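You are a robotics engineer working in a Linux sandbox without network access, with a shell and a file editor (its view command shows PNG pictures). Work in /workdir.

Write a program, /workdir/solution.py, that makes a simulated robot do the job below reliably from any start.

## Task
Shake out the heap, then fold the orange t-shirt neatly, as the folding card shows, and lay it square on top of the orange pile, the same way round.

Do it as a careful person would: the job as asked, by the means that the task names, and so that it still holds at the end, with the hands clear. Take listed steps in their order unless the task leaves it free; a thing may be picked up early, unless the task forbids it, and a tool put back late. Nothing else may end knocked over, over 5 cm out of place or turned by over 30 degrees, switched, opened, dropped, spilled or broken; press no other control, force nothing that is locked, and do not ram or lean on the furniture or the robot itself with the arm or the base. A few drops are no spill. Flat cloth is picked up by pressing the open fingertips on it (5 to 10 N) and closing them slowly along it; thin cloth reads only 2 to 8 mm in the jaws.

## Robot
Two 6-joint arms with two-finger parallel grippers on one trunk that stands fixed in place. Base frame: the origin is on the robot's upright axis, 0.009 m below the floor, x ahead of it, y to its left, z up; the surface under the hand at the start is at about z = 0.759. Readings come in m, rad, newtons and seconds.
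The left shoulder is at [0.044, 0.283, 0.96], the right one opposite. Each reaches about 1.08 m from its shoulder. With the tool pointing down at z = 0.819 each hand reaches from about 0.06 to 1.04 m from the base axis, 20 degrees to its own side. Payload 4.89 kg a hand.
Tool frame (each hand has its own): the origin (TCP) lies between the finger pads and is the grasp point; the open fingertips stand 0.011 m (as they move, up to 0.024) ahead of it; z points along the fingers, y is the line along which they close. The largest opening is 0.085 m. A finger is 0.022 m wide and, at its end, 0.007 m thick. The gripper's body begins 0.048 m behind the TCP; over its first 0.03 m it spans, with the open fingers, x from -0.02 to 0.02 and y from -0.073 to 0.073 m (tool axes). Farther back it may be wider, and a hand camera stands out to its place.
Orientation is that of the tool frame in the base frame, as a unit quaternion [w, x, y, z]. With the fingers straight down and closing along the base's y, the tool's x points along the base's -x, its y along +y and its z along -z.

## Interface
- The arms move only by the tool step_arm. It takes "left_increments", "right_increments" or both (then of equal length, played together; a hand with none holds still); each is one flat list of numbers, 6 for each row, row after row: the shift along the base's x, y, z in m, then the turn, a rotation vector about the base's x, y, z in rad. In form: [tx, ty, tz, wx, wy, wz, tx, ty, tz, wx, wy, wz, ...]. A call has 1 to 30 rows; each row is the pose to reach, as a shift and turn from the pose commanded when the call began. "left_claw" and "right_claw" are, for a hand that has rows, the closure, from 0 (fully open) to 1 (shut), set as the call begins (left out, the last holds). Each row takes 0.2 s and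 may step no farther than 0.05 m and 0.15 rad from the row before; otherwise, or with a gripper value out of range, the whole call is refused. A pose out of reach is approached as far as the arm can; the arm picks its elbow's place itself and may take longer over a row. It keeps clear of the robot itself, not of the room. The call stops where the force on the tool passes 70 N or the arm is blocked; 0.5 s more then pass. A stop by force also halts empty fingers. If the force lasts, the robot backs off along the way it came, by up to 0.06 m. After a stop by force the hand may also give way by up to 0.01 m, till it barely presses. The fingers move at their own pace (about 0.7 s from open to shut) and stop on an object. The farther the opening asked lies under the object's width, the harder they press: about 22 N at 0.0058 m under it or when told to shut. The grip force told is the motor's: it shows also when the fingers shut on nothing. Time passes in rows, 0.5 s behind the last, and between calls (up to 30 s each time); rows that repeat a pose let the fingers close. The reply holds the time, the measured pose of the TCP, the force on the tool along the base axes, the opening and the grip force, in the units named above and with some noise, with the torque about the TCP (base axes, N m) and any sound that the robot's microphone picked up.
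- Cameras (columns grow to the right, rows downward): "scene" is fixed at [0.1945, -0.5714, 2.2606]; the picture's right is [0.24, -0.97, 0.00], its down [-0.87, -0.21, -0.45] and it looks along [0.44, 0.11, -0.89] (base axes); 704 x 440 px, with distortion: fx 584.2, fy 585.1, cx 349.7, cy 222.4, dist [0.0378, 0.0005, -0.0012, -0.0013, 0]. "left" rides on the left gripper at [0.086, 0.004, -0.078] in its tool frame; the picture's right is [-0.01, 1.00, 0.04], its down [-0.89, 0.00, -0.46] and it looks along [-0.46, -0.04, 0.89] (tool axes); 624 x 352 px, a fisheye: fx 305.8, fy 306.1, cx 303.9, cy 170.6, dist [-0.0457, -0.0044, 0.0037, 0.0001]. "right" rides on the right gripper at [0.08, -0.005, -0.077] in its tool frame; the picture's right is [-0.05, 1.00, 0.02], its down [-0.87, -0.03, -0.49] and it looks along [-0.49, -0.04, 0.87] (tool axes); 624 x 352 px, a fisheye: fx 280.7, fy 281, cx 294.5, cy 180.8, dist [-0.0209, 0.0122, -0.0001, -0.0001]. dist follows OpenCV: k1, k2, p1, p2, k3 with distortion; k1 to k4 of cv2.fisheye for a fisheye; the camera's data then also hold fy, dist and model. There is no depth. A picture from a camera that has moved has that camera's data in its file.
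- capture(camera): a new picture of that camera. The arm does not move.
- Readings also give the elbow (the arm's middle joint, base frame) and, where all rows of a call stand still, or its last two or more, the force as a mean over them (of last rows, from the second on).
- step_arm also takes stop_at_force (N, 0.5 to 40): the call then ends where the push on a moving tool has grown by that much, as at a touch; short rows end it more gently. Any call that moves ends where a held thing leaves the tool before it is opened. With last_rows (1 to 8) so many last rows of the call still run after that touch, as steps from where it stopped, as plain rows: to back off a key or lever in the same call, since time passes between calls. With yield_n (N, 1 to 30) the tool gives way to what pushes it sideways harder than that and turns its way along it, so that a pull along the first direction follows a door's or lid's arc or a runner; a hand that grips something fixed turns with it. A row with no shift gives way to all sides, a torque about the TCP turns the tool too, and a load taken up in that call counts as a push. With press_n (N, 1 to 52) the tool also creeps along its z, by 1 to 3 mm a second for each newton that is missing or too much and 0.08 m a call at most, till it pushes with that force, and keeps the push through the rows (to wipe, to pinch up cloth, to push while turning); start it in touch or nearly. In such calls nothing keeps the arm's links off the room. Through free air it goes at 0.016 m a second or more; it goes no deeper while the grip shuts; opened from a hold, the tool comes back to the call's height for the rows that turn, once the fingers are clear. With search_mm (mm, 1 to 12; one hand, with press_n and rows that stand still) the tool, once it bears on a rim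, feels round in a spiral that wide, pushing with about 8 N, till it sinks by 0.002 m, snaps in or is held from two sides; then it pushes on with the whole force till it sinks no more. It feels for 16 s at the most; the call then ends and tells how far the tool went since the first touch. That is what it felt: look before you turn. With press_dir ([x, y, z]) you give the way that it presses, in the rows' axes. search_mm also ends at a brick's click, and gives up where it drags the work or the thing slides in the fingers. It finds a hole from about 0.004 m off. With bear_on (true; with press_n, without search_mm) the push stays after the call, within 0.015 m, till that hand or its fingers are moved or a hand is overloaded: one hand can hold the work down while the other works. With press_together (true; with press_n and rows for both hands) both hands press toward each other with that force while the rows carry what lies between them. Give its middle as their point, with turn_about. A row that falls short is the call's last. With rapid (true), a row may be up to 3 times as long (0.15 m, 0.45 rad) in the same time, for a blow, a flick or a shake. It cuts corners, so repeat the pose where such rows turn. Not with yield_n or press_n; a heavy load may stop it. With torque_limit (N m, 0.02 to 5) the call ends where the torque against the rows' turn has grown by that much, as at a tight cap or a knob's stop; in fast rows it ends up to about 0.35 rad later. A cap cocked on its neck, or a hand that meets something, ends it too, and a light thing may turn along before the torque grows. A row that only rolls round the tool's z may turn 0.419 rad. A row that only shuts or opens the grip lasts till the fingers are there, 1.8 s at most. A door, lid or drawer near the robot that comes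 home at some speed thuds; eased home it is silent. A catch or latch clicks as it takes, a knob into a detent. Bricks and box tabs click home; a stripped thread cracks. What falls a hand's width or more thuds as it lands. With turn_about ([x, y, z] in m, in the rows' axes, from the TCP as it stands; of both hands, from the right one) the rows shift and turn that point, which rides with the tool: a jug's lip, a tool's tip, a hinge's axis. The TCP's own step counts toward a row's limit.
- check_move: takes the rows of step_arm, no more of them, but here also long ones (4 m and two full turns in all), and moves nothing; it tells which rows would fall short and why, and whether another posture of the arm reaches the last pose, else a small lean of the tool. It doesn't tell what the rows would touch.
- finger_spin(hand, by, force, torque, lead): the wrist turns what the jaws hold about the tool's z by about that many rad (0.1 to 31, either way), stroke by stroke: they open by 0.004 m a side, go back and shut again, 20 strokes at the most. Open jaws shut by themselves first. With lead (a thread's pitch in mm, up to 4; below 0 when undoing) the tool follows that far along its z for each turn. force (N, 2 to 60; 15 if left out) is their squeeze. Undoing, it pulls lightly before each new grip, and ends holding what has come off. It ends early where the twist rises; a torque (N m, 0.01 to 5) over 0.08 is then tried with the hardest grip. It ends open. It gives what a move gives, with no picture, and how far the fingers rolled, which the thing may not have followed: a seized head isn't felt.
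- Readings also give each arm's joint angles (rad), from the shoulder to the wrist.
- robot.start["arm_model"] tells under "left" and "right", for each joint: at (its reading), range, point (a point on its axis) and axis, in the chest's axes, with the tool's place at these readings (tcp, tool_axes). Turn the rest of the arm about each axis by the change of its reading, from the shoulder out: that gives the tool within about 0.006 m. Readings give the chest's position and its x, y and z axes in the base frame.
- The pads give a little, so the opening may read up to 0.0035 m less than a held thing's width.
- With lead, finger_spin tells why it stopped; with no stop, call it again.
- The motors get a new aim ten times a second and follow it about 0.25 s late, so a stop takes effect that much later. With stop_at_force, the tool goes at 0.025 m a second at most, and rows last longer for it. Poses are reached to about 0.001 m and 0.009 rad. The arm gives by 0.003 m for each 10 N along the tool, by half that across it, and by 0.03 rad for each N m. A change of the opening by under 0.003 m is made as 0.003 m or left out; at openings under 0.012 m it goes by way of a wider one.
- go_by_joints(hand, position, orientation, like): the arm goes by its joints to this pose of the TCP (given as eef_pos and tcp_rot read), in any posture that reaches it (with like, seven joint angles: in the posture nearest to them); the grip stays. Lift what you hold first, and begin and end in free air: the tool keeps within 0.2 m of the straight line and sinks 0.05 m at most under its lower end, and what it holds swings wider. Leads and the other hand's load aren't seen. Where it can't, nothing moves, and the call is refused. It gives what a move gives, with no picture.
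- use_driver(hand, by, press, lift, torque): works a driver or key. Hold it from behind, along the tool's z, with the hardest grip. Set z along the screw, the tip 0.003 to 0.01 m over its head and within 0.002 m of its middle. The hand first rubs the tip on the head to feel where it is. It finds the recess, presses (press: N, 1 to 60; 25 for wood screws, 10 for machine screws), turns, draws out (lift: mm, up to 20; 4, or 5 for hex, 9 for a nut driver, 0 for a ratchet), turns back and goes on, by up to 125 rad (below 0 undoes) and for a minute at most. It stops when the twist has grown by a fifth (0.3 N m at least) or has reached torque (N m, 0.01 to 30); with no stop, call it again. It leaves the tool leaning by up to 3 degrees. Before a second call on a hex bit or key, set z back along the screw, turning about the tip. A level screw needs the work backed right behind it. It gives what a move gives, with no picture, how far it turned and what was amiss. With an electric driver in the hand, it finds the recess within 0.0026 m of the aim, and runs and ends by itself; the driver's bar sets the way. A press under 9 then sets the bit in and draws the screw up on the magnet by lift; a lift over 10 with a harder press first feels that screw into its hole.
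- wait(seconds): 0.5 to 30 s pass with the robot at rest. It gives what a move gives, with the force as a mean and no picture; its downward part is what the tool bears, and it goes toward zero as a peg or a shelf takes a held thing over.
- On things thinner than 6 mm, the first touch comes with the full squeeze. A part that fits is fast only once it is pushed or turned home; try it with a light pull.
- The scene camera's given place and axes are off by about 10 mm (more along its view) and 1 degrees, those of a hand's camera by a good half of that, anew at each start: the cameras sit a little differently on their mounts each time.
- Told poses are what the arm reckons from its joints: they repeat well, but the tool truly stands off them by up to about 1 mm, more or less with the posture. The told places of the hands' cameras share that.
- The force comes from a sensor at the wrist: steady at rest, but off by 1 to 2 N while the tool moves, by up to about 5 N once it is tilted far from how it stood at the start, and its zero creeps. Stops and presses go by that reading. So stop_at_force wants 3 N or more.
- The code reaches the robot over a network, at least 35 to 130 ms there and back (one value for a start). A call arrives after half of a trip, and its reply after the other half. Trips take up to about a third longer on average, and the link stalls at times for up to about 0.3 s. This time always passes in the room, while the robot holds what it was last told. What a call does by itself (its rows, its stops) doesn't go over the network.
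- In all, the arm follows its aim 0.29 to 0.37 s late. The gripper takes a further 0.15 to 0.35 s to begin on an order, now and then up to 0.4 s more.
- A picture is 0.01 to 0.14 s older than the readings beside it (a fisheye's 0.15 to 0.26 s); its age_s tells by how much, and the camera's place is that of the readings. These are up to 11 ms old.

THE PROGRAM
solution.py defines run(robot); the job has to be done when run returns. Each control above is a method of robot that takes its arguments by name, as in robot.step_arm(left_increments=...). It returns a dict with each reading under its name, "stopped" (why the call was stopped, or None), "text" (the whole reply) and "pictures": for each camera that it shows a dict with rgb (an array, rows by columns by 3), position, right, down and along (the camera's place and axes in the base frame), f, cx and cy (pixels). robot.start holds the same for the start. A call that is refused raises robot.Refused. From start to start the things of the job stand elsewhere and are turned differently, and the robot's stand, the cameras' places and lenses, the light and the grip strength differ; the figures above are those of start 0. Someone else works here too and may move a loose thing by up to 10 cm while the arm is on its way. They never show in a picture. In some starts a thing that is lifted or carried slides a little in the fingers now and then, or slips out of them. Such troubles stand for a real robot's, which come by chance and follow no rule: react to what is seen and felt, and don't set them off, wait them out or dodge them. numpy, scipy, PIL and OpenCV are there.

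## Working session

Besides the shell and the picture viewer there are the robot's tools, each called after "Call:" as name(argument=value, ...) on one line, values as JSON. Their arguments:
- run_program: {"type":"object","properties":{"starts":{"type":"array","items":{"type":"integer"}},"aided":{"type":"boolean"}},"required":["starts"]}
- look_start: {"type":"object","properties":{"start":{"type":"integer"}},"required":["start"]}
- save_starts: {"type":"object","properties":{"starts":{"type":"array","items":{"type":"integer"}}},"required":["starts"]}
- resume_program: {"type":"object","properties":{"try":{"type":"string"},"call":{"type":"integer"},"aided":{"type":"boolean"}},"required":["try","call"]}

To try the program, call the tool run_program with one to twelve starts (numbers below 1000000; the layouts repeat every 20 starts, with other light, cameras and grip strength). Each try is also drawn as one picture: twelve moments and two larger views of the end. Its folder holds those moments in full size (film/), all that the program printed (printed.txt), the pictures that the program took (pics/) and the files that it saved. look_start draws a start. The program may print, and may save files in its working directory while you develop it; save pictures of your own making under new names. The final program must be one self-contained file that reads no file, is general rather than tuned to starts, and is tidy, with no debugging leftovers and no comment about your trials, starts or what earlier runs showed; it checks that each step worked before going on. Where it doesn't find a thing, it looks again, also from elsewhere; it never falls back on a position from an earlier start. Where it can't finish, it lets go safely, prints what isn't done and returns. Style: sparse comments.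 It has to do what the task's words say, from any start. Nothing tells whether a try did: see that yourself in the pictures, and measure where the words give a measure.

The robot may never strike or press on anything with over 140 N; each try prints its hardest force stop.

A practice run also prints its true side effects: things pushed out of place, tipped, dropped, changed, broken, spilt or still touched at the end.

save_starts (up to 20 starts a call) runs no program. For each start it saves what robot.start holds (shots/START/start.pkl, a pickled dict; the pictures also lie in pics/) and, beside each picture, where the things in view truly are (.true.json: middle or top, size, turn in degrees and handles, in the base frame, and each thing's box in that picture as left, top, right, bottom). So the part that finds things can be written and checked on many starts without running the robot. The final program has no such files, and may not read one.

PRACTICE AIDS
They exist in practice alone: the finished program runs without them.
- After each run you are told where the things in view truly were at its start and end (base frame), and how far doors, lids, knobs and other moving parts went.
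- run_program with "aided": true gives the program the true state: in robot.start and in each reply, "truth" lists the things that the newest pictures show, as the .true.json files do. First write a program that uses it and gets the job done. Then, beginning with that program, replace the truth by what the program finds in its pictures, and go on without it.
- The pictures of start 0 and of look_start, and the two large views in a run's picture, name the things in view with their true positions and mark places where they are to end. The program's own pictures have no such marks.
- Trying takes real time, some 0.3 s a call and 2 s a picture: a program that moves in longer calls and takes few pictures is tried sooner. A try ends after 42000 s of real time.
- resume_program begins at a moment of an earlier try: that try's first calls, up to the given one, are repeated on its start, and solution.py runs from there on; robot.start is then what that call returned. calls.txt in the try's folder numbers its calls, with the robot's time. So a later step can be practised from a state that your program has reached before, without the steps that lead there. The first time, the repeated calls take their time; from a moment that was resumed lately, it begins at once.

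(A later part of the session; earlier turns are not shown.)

```bash
cd /workdir/dev && cat work.py
```

```text
class Bench:
    """Looking at cloth on the table and handling it."""

    def __init__(self, robot):
        self.hands = Hands(robot)
        self.park = dict(self.hands.at)
        self.table = self.home = None

    def travel(self, goal, opening=None):
        """Go to the goal by the order of moves that keeps the arms well apart."""
        H = self.hands
        goal = {**H.at, **goal}
        for _ in range(3):
            routes = [[goal]] + [[{h: goal[h]}, goal] for h in HANDS]
            routes += [[{h: self.park[h]}, {**goal, h: self.park[h]}, goal] for h in HANDS]
            apart = 0.12 * unit(goal["left"][:2] - goal["right"][:2])
            routes += [r + [{h: moved(goal[h], SIDE[h] * apart) for h in HANDS}, goal] for r in ([], [self.park])]
            enough = min(0.04, H.gap(H.at), H.gap(goal)) - 0.005
            route = next((r for r in routes if H.least_gap(r) >= enough), None) or max(routes, key=H.least_gap)
            if H.least_gap(route) < min(-0.005, H.gap(H.at) - 0.005):
                note('NO ROUTE', H.at, goal, H.gap(goal), [round(H.least_gap(r), 3) for r in routes])
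                break
            if H.move(*route, opening=opening):
                return
            say(H, 'TRAVEL FAILED')
            H.move({h: moved(s, 0.06 * unit(self.park[h][:2] - s[:2]), 0.03) for h, s in H.at.items()})
        raise Trouble("the way is blocked")

    def carry(self, *legs, **opts):
        H = self.hands
        if not H.move(*legs, **opts) or min(H.width(h) for h in HANDS if h in legs[-1]) < EMPTY:
            say(H, 'CARRY FAILED')
            raise Trouble("the t-shirt slipped or the way was blocked")

    def look_from(self, s):
        self.travel({"left": self.park["left"], "right": s}, OPENING)
        return self.hands.look("right")

    def survey(self):
        """Find the table, the heap and the pile, feel the table's height and true up the right camera."""
        H, pics = self.hands, []
        for left, right in ((0.27, -0.35), (0.1, -0.6), (0.45, -0.15)):
            for x, lean in ((0.36, -0.1), (0.54, 0.1)):
                self.travel({"left": state((x, left), 1.275, 0, (lean, 0)), "right": state((x, right), 1.275, 0, (lean, 0))})
                pics += [H.look(h) for h in HANDS]
            T = Table(pics, TABLE)
            plan = Plan((0.15, -1.1), (1.15, 0.6), 0.004)
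            colour, seen = mosaic(plan, pics, T.z + 0.03, T)
            blobs = orange_blobs(plan, colour, seen & (T.inside(plan.xy) > 0.01))
            if len(blobs) > 1 and max(b["print"] for b in blobs) > 0.001:
                break
        else:
            raise Trouble("the orange heap and the orange pile are not both in sight")
        pile = max(blobs, key=lambda b: b["print"])
        self.around = max((b for b in blobs if b is not pile), key=lambda b: b["tone"])["middle"]
        note('blobs', [(b["middle"], round(b["print"], 4), round(b["tone"], 2)) for b in blobs], T.contrast)
        self.park = {"left": state((0.42, max(T.base((0.2, 0))[1] + 0.16, 0.25)), 1.0, -0.8),
                     "right": state((0.45, min(-0.4, T.base((0.2, -0.7))[1])), 1.1, 0.5)}
        spots = T.base(list(product((0.28, 0.2, 0.4), (-0.45, -0.35, -0.55))))
        spot = max(spots, key=lambda p: min(0.24, *(np.linalg.norm(b["middle"] - p) for b in blobs)))
        self.table = T = Table(pics, self.feel(spot))
        self.reach = Reach(H, T)
        guess = Rect(pile["middle"], 0, 0.2, 0.2)
        for _ in range(3):
            cloth = self.measure(guess, 0.015, 0.037).face
            middle = np.r_[cloth.middle, T.z + 0.037]
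            near = [self.look_from(H.facing("right", middle + [0, aside, 0], distance, yaw)) for distance, yaw, aside in
                    ((0.55, 0, 0.2), (0.32, 0, 0), (0.35, -1.5, 0), (0.55, -1.5, 0), (0.55, 0, -0.1), (0.55, 1.5, 0), (0.35, 1.5, 0))]
            found = calibrate(near, middle)
            if found and cloth.print > 0.001:
                break
        else:
            raise Trouble("the print on the pile cannot be made out")
        H.fix["right"], self.top = found[0], found[1] - T.z
        pickle.dump(dict(pics=slim(pics), calib=slim(near), z=T.z, pile=middle, table=vars(T)), open('survey.pkl', 'wb'))
        self.pile = self.home = self.measure(Box(cloth, heading(cloth.middle - cloth.mark())), 0.015, self.top)
        note('TOP', self.top, 'rms', found[2])

    def feel(self, spot):
        H, opening = self.hands, 0.02
        self.travel({"left": self.park["left"], "right": state(spot, TABLE + 0.2, 0.5)}, opening)
        H.move({"right": state(spot, TABLE + 0.04, 0.5)})
        untouched = H.move({"right": state(spot, TABLE - 0.04, 0.5)}, stop_at_force=4)
        z = H.pose("right")[0][2] - tip_ahead(opening)
        H.move(H.shifted(["right"], (0, 0, 0.2)), opening=OPENING)
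        if untouched:
            raise Trouble("the table cannot be felt")
        return z

    def view(self):
        """The t-shirt's outline; where it is not at its last place, the whole table is searched."""
        H, T = self.hands, self.table
        for around in [self.around, *T.base([(0.3, -0.25), (0.5, -0.4), (0.3, -0.7)])]:
            pics, cloth = [], None
            out = unit(around - H.arm["right"].base[:2])
            targets = [around - 0.12 * out, around + 0.12 * out]
            plan = Plan(around - 0.42, around + 0.42, 0.002)
            free = (self.pile.beyond(plan.xy) > 0.03) & ((plan.xy - self.home.middle) @ T.axes[:, 1] > -0.1)
            while targets and len(pics) < 5:
                pics.append(self.look_from(H.facing("right", np.r_[targets.pop(0), T.z], 0.5, heading(out))))
                if not targets:
                    cloth = find_cloth(plan, pics, T.z + 0.003, T, free)
                    if cloth and len(cloth.cut_off) > 5:
                        targets.append(cloth.cut_off[len(cloth.cut_off) // 2])
            keep(self, 'view', pics, T.z + 0.003, cloth)
            if cloth:
                self.around = cloth.middle
                return cloth
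        raise Trouble("the t-shirt is not in sight")

    def viewpoints(self, rect):
        """Camera states over the middle and the ends of each diagonal along which the arm can look down."""
        H, arm, options = self.hands, self.hands.arm["right"], []
        out = heading(rect.middle - arm.base[:2])
        for a, b in zip(rect.corners, np.roll(rect.corners, 2, 0)):
            turn = wrap(heading(a - b) + np.pi / 2 - out)
            way = [H.camera_at("right", np.r_[p, self.table.z + 0.42], out + turn) for p in (a, rect.middle, b)]
            costs = [np.linalg.norm(arm.within_reach(s) - s) + self.reach.strain("right", s)
                     + 30 * max(0, 0.03 - H.gap({**self.park, "right": s})) for s in way]
            options.append((sum(costs) + 0.05 * abs(turn), way))
        best, other = sorted((min(options[k::2], key=lambda o: o[0]) for k in (0, 1)), key=lambda o: o[0])
        return best[1] + (other[1][::2] if other[0] < 0.3 else [])

    def measure(self, guess, low, top, other=None):
        """The box of folded cloth, seen from over its corners, where its thickness does not show."""
        T = self.table
        for _ in range(3):
            plan = Plan(guess.middle - 0.27, guess.middle + 0.27, 0.0015)
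            free = True if other is None else other.beyond(plan.xy) > 0.02
            pics = [self.look_from(s) for s in self.viewpoints(guess)]
            cloth, face = find_cloth(plan, pics, T.z + low, T, free), find_cloth(plan, pics[1:2], T.z + top, T, free)
            keep(self, 'box', pics, T.z + top, cloth)
            if not (cloth and face):
                raise Trouble("the folded cloth is not where it was")
            last, guess = guess, Box(cloth, guess.angle, face)
            note('BOX', guess.middle, guess.angle, guess.size, guess.excess, guess.fill, 'print', face.print * 1e4)
            if np.abs(guess.corners - last.corners).max() < 0.04 and len(cloth.cut_off) < 10:
                break
        return guess

    def hover(self, goal, opening, cloth, margin=0.013):
        """Go over the cloth, and see that it still lies where it did."""
        H, T = self.hands, self.table
        aside = {h: unit(self.park[h][:2] - s[:2]) for h, s in goal.items()}
        places = [{**self.park, **{h: moved(s, d * aside[h], z) for h, s in goal.items()}} for z, d in product((0.13, 0.08), (0, 0.03, 0.06))]
        self.travel(max(places, key=lambda p: min(0.02, H.gap(p))), opening)
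        plan = Plan(cloth.middle - 0.45, cloth.middle + 0.45, 0.004)
        pics = [H.look(h) for h in goal]
        w = warmth_maps(plan, pics, T.z + 0.003, T).min(0)
        near = np.min([np.linalg.norm(plan.xy - pic["position"][:2], axis=-1) for pic in pics], 0) < 0.3
        was = near & (cloth.plan.sample(cloth.depth, plan.xy) > margin) & (T.inside(plan.xy) > 0.01)
        bare = morph(w < 0.1, cv2.MORPH_OPEN, 0.03 / plan.res) & was
        hovered(self, pics, plan, w, was, bare)
        if bare.sum() * plan.res**2 > 0.0008:
            raise Missed("the cloth has been moved")

    def pinch(self, grips, cloth, opening, gather=False, thick=0.002):
        """Press the open fingertips on the cloth and close them. To gather, they start half an
        opening farther out and slide in, so that closing does not drag the rest of the cloth."""
        H = self.hands
        inward = {h: left_of(toward(s[3])) * np.sign((cloth.middle - s[:2]) @ left_of(toward(s[3]))) for h, s in grips.items()}
        slide = {h: gather * inward[h] * opening / 2 for h in grips}
        start = {h: moved(s, -slide[h]) for h, s in grips.items()}
        over = lambda height: {h: moved(s, z=height + dip(H.arm[h].within_reach(s), opening)) for h, s in start.items()}
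        self.hover(over(0.02), opening, cloth)
        for force in (6, 8, 10):
            H.move(over(thick + 0.025), dict(over(thick), step=0.013), opening=opening)
            H.move(*[over(thick)] * 3, {h: moved(s, slide[h]) for h, s in over(thick).items()}, press_n=force)
            say(H, 'press')
            H.move(*H.stay(start), press_n=force, opening=0)
            say(H, 'shut')
            start = {h: moved(s, 0.006 * unit(cloth.middle - s[:2])) for h, s in start.items() if H.width(h) < 0.0011}
            if not start:
                return
            opening += 0.008
            H.move(H.shifted(start, (0, 0, 0.02)), opening=opening)
        self.let_go()
        raise Missed("the fingers got no hold of the cloth")

    def put(self, legs, step):
        """Carry the cloth along the legs, let go, and stroke the held edge out flat."""
        H = self.hands
        opening = 0.016 + max(0.006, *(H.width(h) for h in legs[-1]))
        last = {h: moved(s, z=dip(H.arm[h].within_reach(s), opening)) for h, s in legs[-1].items()}
        self.carry(*(dict(leg, step=step) for leg in legs[:-1] + [last]))
        say(H, 'laid')
        away = {h: left_of(toward(s[3])) * np.sign((s[:2] - legs[-2][h][:2]) @ left_of(toward(s[3]))) for h, s in last.items()}
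        out = lambda far, up, lean: {h: np.r_[moved(s, far * away[h], up)[:4], lean * s[4:]] for h, s in last.items()}
        if not H.move(last, last, dict(out(0.04, 0, 0.75), step=0.015), out(0.045, 0.13, 0.6), opening=opening):
            self.let_go()
        say(H, 'released')

    def let_go(self):
        """Lower what the hands hold, open them and raise them clear."""
        H, z = self.hands, self.table.z if self.table else TABLE
        level = lambda h, to: moved(H.at[h], z=to - H.at[h][2])
        holding = [h for h in HANDS if EMPTY < H.width(h) < 0.016]
        if holding:
            H.move({h: level(h, min(H.at[h][2], z + 0.1)) for h in holding})
        apart = 0.03 * unit(H.at["left"][:2] - H.at["right"][:2])
        H.move(*H.stay(HANDS, 2), {h: moved(level(h, max(H.at[h][2], z + 0.2)), SIDE[h] * apart) for h in HANDS},
               opening={h: max(0.03, H.width(h)) for h in HANDS})

    def slide(self, box, goal, top):
        """Press the open fingertips into folded cloth, so that its layers stay together, and slide it."""
        H, turn = self.hands, wrap(goal.angle - box.angle)
        options = []
        for h, closing in product(HANDS, box.axes.T):
            a = self.reach.grip(box.middle, top - TIP + tip_ahead(OPENING), closing)
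            strain, way = self.reach.alone(h, [a, state(goal.middle, a[2], a[3] + turn)], (0, 0))
            tilt = max(np.linalg.norm(H.arm[h].within_reach(s) - s) for s in way)
            options.append((strain + 3 * tilt + 0.2 * abs(closing @ box.axes[:, 0]) + 0.05 * SIDE[h], h, way))
        _, h, (a, b) = min(options, key=lambda o: o[0])
        self.hover({h: a}, OPENING, box.cloth)
        H.move({h: moved(a, z=0.02)}, {h: moved(a, z=0.006 - 0.65 * top), "step": 0.012})
        H.move(*H.stay([h], 6), press_n=5)
        say(H, 'press')
        H.move({h: moved(b, z=H.at[h][2] - b[2]), "step": 0.035})
        say(H, 'press2')
        H.move(H.shifted([h], (0, 0, 0.12)))

    def pat(self, box, places, height):
        """Pat folded cloth down to the height with the open fingertips."""
        H, R = self.hands, self.reach
        way = R.alone("right", [R.grip(box.at(*place), height, box.axes[:, 0]) for place in places], (0, 0))[1]
        way = [moved(s, z=dip(H.arm["right"].within_reach(s), OPENING)) for s in way]
        self.hover({"right": way[0]}, OPENING, box.cloth)
        H.move(*({"right": moved(s, z=z), "step": step} for s in way for z, step in
                 ((0.045, 0.045), (0.045, 0.045), (0, 0.023), (0, 0.023), (0.045, 0.045), (0.045, 0.045))))
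        H.move(H.shifted(["right"], (0, 0, 0.08)))

    def push(self, box, goal):
        """Push a pile along by its side with the open fingers."""
        H, turn, way = self.hands, wrap(goal.angle - box.angle), goal.middle - box.middle
        bearing = heading(way) - box.angle - turn / 2
        skew = wrap(4 * bearing) / 4
        inward = toward(bearing - skew)
        aside = np.clip(push_point(skew, turn, np.linalg.norm(way)), -0.02, 0.02)
        contact = aside * left_of(inward) - (np.abs(inward) @ self.home.size / 2 - 0.004) * inward
        path = []
        for t in np.linspace(0, 1, 7):
            place = box.on_arc(goal, t)
            s = self.reach.grip(place.middle + place.axes @ contact, 0.004, place.axes @ inward, 0.15)
            s[3] = place.angle + bearing - skew
            path.append(moved(s, z=dip(s, OPENING)))
        path = self.reach.alone("right", [moved(path[0], -0.05 * box.axes @ inward), *path, moved(path[-1], -0.04 * goal.axes @ inward)])[1]
        path = [moved(s, z=dip(H.arm["right"].within_reach(s), OPENING) - dip(s, OPENING)) for s in path]
        self.hover({"right": path[0]}, OPENING, box.cloth, 0.035)
        H.move({"right": path[0]}, *({"right": s, "step": 0.03} for s in path[1:]))
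        say(H, 'press3')
        H.move(H.shifted(["right"], (0, 0, 0.15)))
```

```bash
cd /workdir/dev && cat cam.py mot.py see.py
```

```text
from contextlib import suppress
from itertools import product

import cv2
import numpy as np
from scipy import ndimage, optimize
from scipy.spatial import cKDTree
from scipy.spatial.transform import Rotation as Rot


def cam_axes(pic):
    return np.array([pic["right"], pic["down"], pic["along"]], float)


def project(pic, pts):
    q = (np.asarray(pts, float) - np.asarray(pic["position"], float)) @ cam_axes(pic).T
    d = np.asarray(pic.get("dist", np.zeros(5)), float)
    if pic.get("model") == "fisheye":
        r = np.hypot(q[..., 0], q[..., 1]) + 1e-12
        t = np.arctan2(r, q[..., 2])
        s = t * (1 + d[0] * t**2 + d[1] * t**4 + d[2] * t**6 + d[3] * t**8) / r
        x, y, ok = q[..., 0] * s, q[..., 1] * s, t < 1.3
    else:
        z = np.maximum(q[..., 2], 1e-6)
        a, b = q[..., 0] / z, q[..., 1] / z
        r2 = np.minimum(a * a + b * b, 9.0)
        k = 1 + d[0] * r2 + d[1] * r2**2 + d[4] * r2**3
        x = a * k + 2 * d[2] * a * b + d[3] * (r2 + 2 * a * a)
        y = b * k + d[2] * (r2 + 2 * b * b) + 2 * d[3] * a * b
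        ok = (q[..., 2] > 0.02) & (r2 < 3.0)
    uv = np.stack([pic["f"] * x + pic["cx"], pic.get("fy", pic["f"]) * y + pic["cy"]], -1)
    return np.where(ok[..., None], uv, -1e4)


def rays(pic, uv):
    uv = np.asarray(uv, float).reshape(-1, 1, 2)
    K = np.array([[pic["f"], 0, pic["cx"]], [0, pic.get("fy", pic["f"]), pic["cy"]], [0, 0, 1]], float)
    d = np.asarray(pic.get("dist", np.zeros(5)), float)
    if pic.get("model") == "fisheye":
        n = cv2.fisheye.undistortPoints(uv, K, d[:4])
    else:
        n = cv2.undistortPoints(uv, K, d)
    v = np.c_[n.reshape(-1, 2), np.ones(len(uv))] @ cam_axes(pic)
    return v / np.linalg.norm(v, axis=1, keepdims=True)


HANDS = ("left", "right")
SIDE = {"left": 1, "right": -1}
TABLE = 0.75
TIP = 0.024
OPENING = 0.085
PINCH = 0.028
EMPTY = 0.0006


class Trouble(Exception):
    pass


class Missed(Trouble):
    """A step did not begin, so it can be tried again after a new look."""


def rotv(v):
    return cv2.Rodrigues(np.array(v, float))[0]


def unit(v):
    return np.asarray(v, float) / (np.linalg.norm(v) + 1e-12)


def cross(a, b):
    return np.array([a[1] * b[2] - a[2] * b[1], a[2] * b[0] - a[0] * b[2], a[0] * b[1] - a[1] * b[0]])


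def heading(v):
    return np.arctan2(v[1], v[0])


def toward(a):
    return np.array([np.cos(a), np.sin(a)])


def wrap(a):
    return (a + np.pi) % (2 * np.pi) - np.pi


def down(yaw=0.0, lean=(0.0, 0.0)):
    """Fingers down, turned by yaw; the tips lean toward the level vector lean by its length."""
    return rotv([lean[1], -lean[0], 0]) @ rotv([0, 0, yaw]) @ np.diag([-1.0, 1.0, -1.0])


def state(xy, z, yaw=0.0, lean=(0.0, 0.0)):
    """A hand's state: the place of its shut fingertips, its yaw and its lean."""
    return np.array([xy[0], xy[1], z, yaw, lean[0], lean[1]], float)


def tool_pose(s):
    R = down(s[3], s[4:])
    return s[:3] - TIP * R[:, 2], R


def moved(s, xy=(0.0, 0.0), z=0.0):
    return s + np.r_[xy, z, 0, 0, 0]


def tip_ahead(width):
    return np.sqrt(0.057**2 - max(width / 2 - 0.006, 0) ** 2) - 0.033


def dip(s, opening):
    """How far the lowest corner of the open fingers lies under the state's place."""
    R = down(s[3], s[4:])
    return (opening / 2 + 0.007) * abs(R[2, 1]) + 0.011 * abs(R[2, 0]) + (TIP - tip_ahead(opening)) * R[2, 2]


class Arm:
    """Closed-form posture of one arm, in the elbow-up branch that it starts in."""

    def __init__(self, model, chest):
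        pt = np.array(model["point"]) + chest
        across = np.array(model["axis"][1])
        flat = lambda v: np.linalg.norm(v - across * (v @ across))
        self.base = pt[0]
        self.upper, self.fore = flat(pt[3] - pt[1]), flat(pt[4] - pt[3])
        self.side = (pt[5] - pt[0]) @ across
        self.link = np.linalg.norm(np.cross(pt[6] - pt[5], model["axis"][6]))
        self.tool = abs((np.array(model["tcp"]) + chest - pt[5]) @ np.array(model["axis"][6]))

    def posture(self, s):
        p, R = tool_pose(s)
        z = R[:, 2]
        wrist = p - self.tool * z
        d = wrist - self.base
        pan = heading(d) - np.arcsin(np.clip(self.side / np.hypot(d[0], d[1]), -1, 1))
        out, across = np.array([np.cos(pan), np.sin(pan), 0]), np.array([-np.sin(pan), np.cos(pan), 0])
        link = unit(cross(z, across))
        knuckle = wrist - self.link * link
        end = knuckle - self.side * across
        a, b = (end - self.base) @ out, (end - self.base)[2]
        span = np.hypot(a, b)
        up = np.arctan2(b, a) + np.arccos(np.clip((self.upper**2 + span**2 - self.fore**2) / (2 * self.upper * span), -1, 1))
        elbow = self.base + self.upper * (np.cos(up) * out + [0, 0, np.sin(up)])
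        shift = self.side * across
        links = [(self.base, self.base + 1.1 * shift, 0.08), (self.base + shift, elbow + shift, 0.062),
                 (elbow + shift, elbow, 0.062), (elbow, end, 0.048), (end - 0.1 * shift, knuckle, 0.05),
                 (knuckle, wrist, 0.05), (wrist, p - 0.09 * z, 0.046),
                 (p + R @ [0.04, 0, -0.1], p + R @ [0.085, 0, -0.088], 0.03),
                 (p + R @ [0, -0.04, -0.06], p + R @ [0, 0.04, -0.06], 0.022), (p - 0.05 * z, p + 0.01 * z, 0.02)]
        roll = s[3] - pan + wrap(np.arctan2(cross(link, R[:, 0]) @ z, -link @ R[:, 0]) - s[3] + pan)
        room = min(span - 0.18, a - 0.065, np.hypot(*wrist[:2]) - 0.28)
        return dict(spare=self.upper + self.fore - span, room=room, links=links, roll=roll)

    def within_reach(self, s):
        """The state with as much lean added, outward or inward, as the arm needs to get there."""
        fits = lambda q: q["spare"] >= 0.015 and q["room"] >= 0
        q = self.posture(s)
        if fits(q):
            return s
        out = np.r_[0, 0, 0, 0, unit(s[:2] - self.base[:2])] * np.sign(q["room"])
        lo, hi = 0.0, 1.15
        for _ in range(9):
            mid = (lo + hi) / 2
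            lo, hi = (lo, mid) if fits(self.posture(s + mid * out)) else (mid, hi)
        return s + hi * out

    def spheres(self, s):
        links = self.posture(s)["links"]
        t = np.linspace(0, 1, 9)[:, None]
        return np.vstack([a + t * (b - a) for a, b, _ in links]), np.repeat([r for _, _, r in links], len(t))


class Hands:
    def __init__(self, robot):
        self.robot, self.now = robot, robot.start
        self.arm = {h: Arm(self.now["arm_model"][h], np.array(self.now["chest position"])) for h in HANDS}
        self.at, self.aim, self.mount, self.fix = {}, {}, {}, {}
        for h in HANDS:
            p, R = self.pose(h)
            pic = self.now["pictures"][h]
            self.mount[h] = R.T @ (pic["position"] - p), R.T @ cam_axes(pic).T
            self.at[h], self.fix[h] = np.zeros(6), np.zeros(6)
            self.resync(h)

    def pose(self, h):
        w, x, y, z = self.now[h + "_tcp_rot"]
        return np.array(self.now[h + "_eef_pos"], float), Rot.from_quat([x, y, z, w]).as_matrix()

    def width(self, h):
        return self.now[h + "_grip_width"]

    def force(self, h):
        return np.array(self.now[h + "_contact_force"], float)

    def resync(self, h, sink=0.0):
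        p, R = self.pose(h)
        p = p + sink * R[:, 2]
        lean = unit(R[:2, 2]) * np.arccos(np.clip(-R[2, 2], -1, 1))
        yaw = heading(-(rotv([lean[1], -lean[0], 0]).T @ R)[:, 0])
        self.aim[h] = p, R
        self.at[h] = np.r_[p + TIP * R[:, 2], self.at[h][3] + wrap(yaw - self.at[h][3]), lean]

    def gap(self, states):
        (a, ra), (b, rb) = (self.arm[h].spheres(self.arm[h].within_reach(states[h])) for h in HANDS)
        return (np.linalg.norm(a[:, None] - b, axis=-1) - ra[:, None] - rb).min()

    def least_gap(self, legs, start=None, samples=8):
        at, gaps = start or self.at, [1.0]
        for leg in legs:
            to = {**at, **leg}
            gaps += [self.gap({h: at[h] + t * (to[h] - at[h]) for h in HANDS}) for t in np.arange(1, samples + 1) / samples]
            at = to
        return min(gaps)

    def rows(self, legs, step, turn):
        """Tool poses for each row along straight legs; a leg may give its own step length."""
        at = {h: self.at[h] for h in HANDS if any(h in leg for leg in legs)}
        last = {h: self.aim[h] for h in at}
        rows = []
        for leg in legs:
            to = {h: np.asarray(leg.get(h, at[h]), float) for h in at}
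            poses = lambda t: {h: tool_pose(self.arm[h].within_reach(at[h] + t * (to[h] - at[h]))) for h in at}
            size = lambda a, b, d: max(max(np.linalg.norm(a[h][0] - b[h][0]) / d, Rot.from_matrix(a[h][1] @ b[h][1].T).magnitude() / turn) for h in at)
            ts = np.linspace(0, 1, 9)
            way = [poses(t) for t in ts]
            cost = np.r_[0, np.cumsum([size(a, b, leg.get("step", step)) + 1e-6 for a, b in zip(way, way[1:])])]
            n = int(np.ceil(cost[-1]))
            for t in np.interp(np.arange(1, n + 1) * cost[-1] / n, cost, ts):
                row = poses(t)
                parts = int(np.ceil(size(last, row, step) / 1.04 + 1e-9))
                for f in np.arange(1, parts + 1) / parts:
                    rows.append({h: (last[h][0] + f * (row[h][0] - last[h][0]),
                                     rotv(f * Rot.from_matrix(row[h][1] @ last[h][1].T).as_rotvec()) @ last[h][1]) for h in at})
                last = row
            at = to
        return rows, at

    def move(self, *legs, opening=None, **opts):
        """Go through the legs; tells whether the hands got to the end of them."""
        gain = 3 if opts.get("rapid") else 1
        rows, end = self.rows(legs, 0.047 * gain, 0.14 * gain)
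        while rows:
            turns = [max(Rot.from_matrix(row[h][1] @ self.aim[h][1].T).magnitude() for h in row) for row in rows[:30]]
            n = next((i for i, a in enumerate(turns) if a > 2.9), len(turns))
            part, rows = rows[:n], rows[n:]
            args = {h + "_increments": [float(v) for row in part for v in
                                        (*(row[h][0] - self.aim[h][0]), *Rot.from_matrix(row[h][1] @ self.aim[h][1].T).as_rotvec())]
                    for h in end}
            if opening is not None:
                widths = opening if isinstance(opening, dict) else dict.fromkeys(end, opening)
                args.update({h + "_claw": float(np.clip(1 - w / OPENING, 0, 1)) for h, w in widths.items()})
            self.now = self.robot.step_arm(**args, **opts)
            self.aim.update(part[-1])
            short = ("out of reach" in self.now["text"]) * max(np.linalg.norm(self.pose(h)[0] - self.aim[h][0]) for h in end)
            if self.now["stopped"] or short > 0.006 or "press_n" in opts:
                for h in end:
                    self.resync(h, 0.0003 * opts.get("press_n", 0))
                return not (self.now["stopped"] or rows or short > 0.025)
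        self.at.update(end)
        return True

    def shifted(self, hands, by):
        return {h: self.at[h] + np.r_[by, 0, 0, 0] for h in hands}

    def stay(self, hands, n=1):
        return [{h: self.at[h] for h in hands}] * n

    def look(self, h):
        pic = dict(self.robot.capture(camera=h)["pictures"][h], camera=h)
        pic["tool"] = (*self.pose(h), self.width(h))
        pic["told"] = np.array(pic["position"], float), cam_axes(pic)
        return corrected(pic, self.fix[h])

    def facing(self, h, target, distance, yaw=0.0, lean=(0.0, 0.0)):
        """The state in which the clear part of the hand's picture is centred on the target."""
        R = down(yaw, lean)
        place, axes = self.mount[h]
        tip = np.asarray(target) - R @ (place + distance * unit(axes @ [0, -0.22, 1]) - [0, 0, TIP])
        return state(tip, tip[2], yaw, lean)

    def camera_at(self, h, place, yaw):
        """The state in which the hand's camera looks straight down from the place."""
        lean = -0.27 * toward(yaw)
        tip = place - down(yaw, lean) @ (self.mount[h][0] - [0, 0, TIP])
        return state(tip, tip[2], yaw, lean)


def corrected(pic, fix):
    """The picture's camera data with a correction of the mount (shift and turn in tool axes)."""
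    R = pic["tool"][1]
    position, axes = pic["told"]
    right, below, along = axes @ rotv(R @ fix[3:]).T
    return dict(pic, position=position + R @ fix[:3], right=right, down=below, along=along)


class Plan:
    """A level grid on which pictures are drawn from above: +x is up, +y is to the left."""

    def __init__(self, lo, hi, res):
        self.hi, self.res = np.asarray(hi, float), res
        n = np.round((self.hi - lo) / res).astype(int)
        self.shape = tuple(n)
        self.xy = self.hi - res * np.stack(np.meshgrid(np.arange(n[0]), np.arange(n[1]), indexing="ij"), -1)

    def pixel(self, xy):
        return ((self.hi - np.asarray(xy)) / self.res)[..., ::-1]

    def place(self, uv):
        return self.hi - self.res * np.asarray(uv, float)[..., ::-1]

    def sample(self, img, xy):
        uv = self.pixel(xy)
        return ndimage.map_coordinates(np.asarray(img, np.float32), [uv[..., 1], uv[..., 0]], order=1, mode="nearest")

    def fill(self, polygon):
        m = np.zeros(self.shape, np.uint8)
        cv2.fillPoly(m, [np.round(self.pixel(polygon) * 16).astype(np.int32)], 1, shift=4)
        return m > 0

    def draw(self, pic, z):
        """The picture as it falls on height z, and how far each cell lies inside its usable part."""
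        uv = project(pic, np.dstack([self.xy, np.broadcast_to(z, self.shape)])).astype(np.float32)
        rgb = cv2.remap(np.asarray(pic["rgb"], np.float32), uv[..., 0], uv[..., 1], cv2.INTER_LINEAR)
        return rgb, cv2.remap(usable(pic), uv[..., 0], uv[..., 1], cv2.INTER_LINEAR)

    def outline(self, mask):
        found = cv2.findContours(mask.astype(np.uint8), cv2.RETR_EXTERNAL, cv2.CHAIN_APPROX_NONE)[0]
        return self.place(max(found, key=cv2.contourArea)[:, 0])


def disc(r):
    r = max(1, int(round(r)))
    return cv2.getStructuringElement(cv2.MORPH_ELLIPSE, (2 * r + 1, 2 * r + 1))


def morph(mask, op, r):
    return cv2.morphologyEx(mask.astype(np.uint8), op, disc(r)) > 0


def usable(pic):
    """Pixel distance from the picture's rim and from the hand's own fingers."""
    if "usable" not in pic:
        h, w = pic["rgb"].shape[:2]
        ok = np.zeros((h, w), np.uint8)
        ok[2:-2, 2:-2] = 1
        if pic.get("model") == "fisheye":
            v, u = np.mgrid[:h, :w]
            ok[np.hypot(u - pic["cx"], v - pic["cy"]) > 1.03 * pic["f"]] = 0
        if "tool" in pic:
            p, R, width = pic["tool"]
            for s in (-1, 1):
                for a, b, x, near, far in ((width / 2 - 0.006, width / 2 + 0.018, 0.017, -0.03, tip_ahead(width) + 0.006),
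                                           (min(width / 2, 0.02), 0.075, 0.025, -0.06, tip_ahead(width) - 0.04)):
                    box = np.array([[i, s * j, k] for i in (-x, x) for j in (a, b) for k in (near, far)])
                    uv = project(pic, p + box @ R.T)
                    uv = uv[uv[:, 0] > -1e3]
                    if len(uv) > 2:
                        cv2.fillConvexPoly(ok, cv2.convexHull(uv.astype(np.int32)), 0)
        pic["usable"] = cv2.distanceTransform(ok, cv2.DIST_L2, 3)
    return pic["usable"]


def balanced(rgb, where):
    """Colours relative to the bare table top."""
    px = rgb[where]
    px = px[px.min(1) >= np.percentile(px.min(1), 55)]
    return rgb / np.maximum(np.median(px, 0), 1)


def warmth(c):
    return (c[..., 0] - c[..., 2]) / (c[..., 0] + c[..., 2] + 0.04)


def redness(c):
    return (c[..., 0] - c[..., 1]) / (c[..., 0] + c[..., 1] + 0.04)


def turn2(a):
    return np.array([[np.cos(a), -np.sin(a)], [np.sin(a), np.cos(a)]])


class Table:
    """The top's own frame: depth from its front edge, and y from its left edge (negative on the top)."""

    def __init__(self, pics, z):
        plan = Plan((0.1, -0.9), (1.25, 0.8), 0.004)
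        views = {}
        for pic in pics:
            rgb, w = plan.draw(pic, z)
            ahead = (w > 3) & (np.linalg.norm(plan.xy - (0.6, -0.25), axis=-1) < 0.25)
            c = cv2.GaussianBlur(balanced(rgb, ahead), (0, 0), 0.8)
            light = np.clip(np.log(c[..., 2] + 0.02) - 2 * np.abs(warmth(c)), -0.6, 0.1)
            views.setdefault(pic["camera"], []).append(np.where(w > 3, light, np.nan))

        def profile(pts, score):
            per_camera = []
            for lights in views.values():
                s = np.concatenate([score(plan.sample(light, pts)) for light in lights], 1)
                seen = np.isfinite(s)
                per_camera.append(np.where(seen, s, 0).sum(1) / (seen.sum(1) + 20))
            return np.min([ndimage.maximum_filter1d(s, 5) for s in per_camera], 0) + 0.3 * np.mean(per_camera, 0)

        step = lambda v: np.clip(np.roll(v, -2, 0) - np.roll(v, 2, 0), -0.4, 0.4)
        groove = lambda v: np.clip(np.roll(v, -7, 0) + np.roll(v, 7, 0) - 2 * v, -0.1, 0.1)
        mesh = lambda a, b: np.stack(np.meshgrid(a, b, indexing="ij"), -1)
        xs, ys = np.arange(0.14, 0.48, 0.004), np.arange(0.7, -0.3, -0.004)
        best = None
        for a in np.radians(np.arange(-16, 16.1, 1.0)):
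            side = profile(mesh(ys, np.arange(0.4, 0.85, 0.008))[..., ::-1] @ turn2(a).T, step)[3:-3]
            left = ys[3 + side.argmax()]
            front = profile(mesh(xs, left - np.arange(0.03, 0.7, 0.008)) @ turn2(a).T, step)[3:-3]
            if best is None or side.max() + front.max() > best[0]:
                best = side.max() + front.max(), min(side.max(), front.max()), a, xs[3 + front.argmax()], left
        _, self.contrast, self.angle, front, left = best
        self.axes, self.z = turn2(self.angle), z
        self.corner = self.axes @ [front, left]
        ds = np.arange(0.62, 0.92, 0.004)
        back = profile(self.base(mesh(ds, -np.arange(0.03, 0.6, 0.008))), groove)[8:-8]
        self.depth = ds[8 + back.argmax()]

    def base(self, q):
        return self.corner + np.asarray(q, float) @ self.axes.T

    def own(self, xy):
        return (np.asarray(xy, float)[..., :2] - self.corner) @ self.axes

    def inside(self, xy):
        q = self.own(xy)
        return np.minimum(np.minimum(q[..., 0], self.depth - q[..., 0]), -q[..., 1])


def mosaic(plan, pics, z, table):
    total, weight = np.zeros((*plan.shape, 3), np.float32), np.zeros(plan.shape, np.float32)
    top = table.inside(plan.xy) > 0.01
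    for pic in pics:
        rgb, w = plan.draw(pic, z)
        if (top & (w > 2)).sum() < 200:
            continue
        slant = np.linalg.norm(plan.xy - pic["position"][:2], axis=-1) / (pic["position"][2] - z)
        w = np.clip((w - 1.5) / 12, 0, 1) * (np.exp(-14 * slant) + 1e-12)
        total += (balanced(rgb, top & (w > 0)) * w[..., None]).astype(np.float32)
        weight += w
    return total / np.maximum(weight, 1e-30)[..., None], weight > 0


def orange_blobs(plan, colour, where):
    """Patches of orange cloth, largest first, each with its print (the pale marks within it)."""
    c = cv2.GaussianBlur(colour, (0, 0), 0.8)
    w, r = warmth(c), redness(c)
    hue = where & (w > 0.15) & (r < 0.8 * w) & (r > 0.1 * w)
    if hue.sum() < 50:
        return []
    strong = hue & (w + r > 0.72 * np.percentile((w + r)[hue], 70))
    strong = morph(ndimage.binary_fill_holes(morph(strong, cv2.MORPH_OPEN, 0.005 / plan.res)), cv2.MORPH_OPEN, 0.02 / plan.res)
    labels, n = ndimage.label(strong)
    blobs = []
    for k in range(1, n + 1):
        m = labels == k
        if m.sum() * plan.res**2 > 0.008:
            core = morph(m, cv2.MORPH_ERODE, 0.02 / plan.res)
            pale = core & (w < 0.6 * np.median(w[m]))
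            blobs.append(dict(mask=m, area=m.sum() * plan.res**2, middle=plan.xy[m].mean(0), tone=np.median((w + r)[m]),
                              print=pale.sum() * plan.res**2))
    return sorted(blobs, key=lambda b: -b["area"])
```

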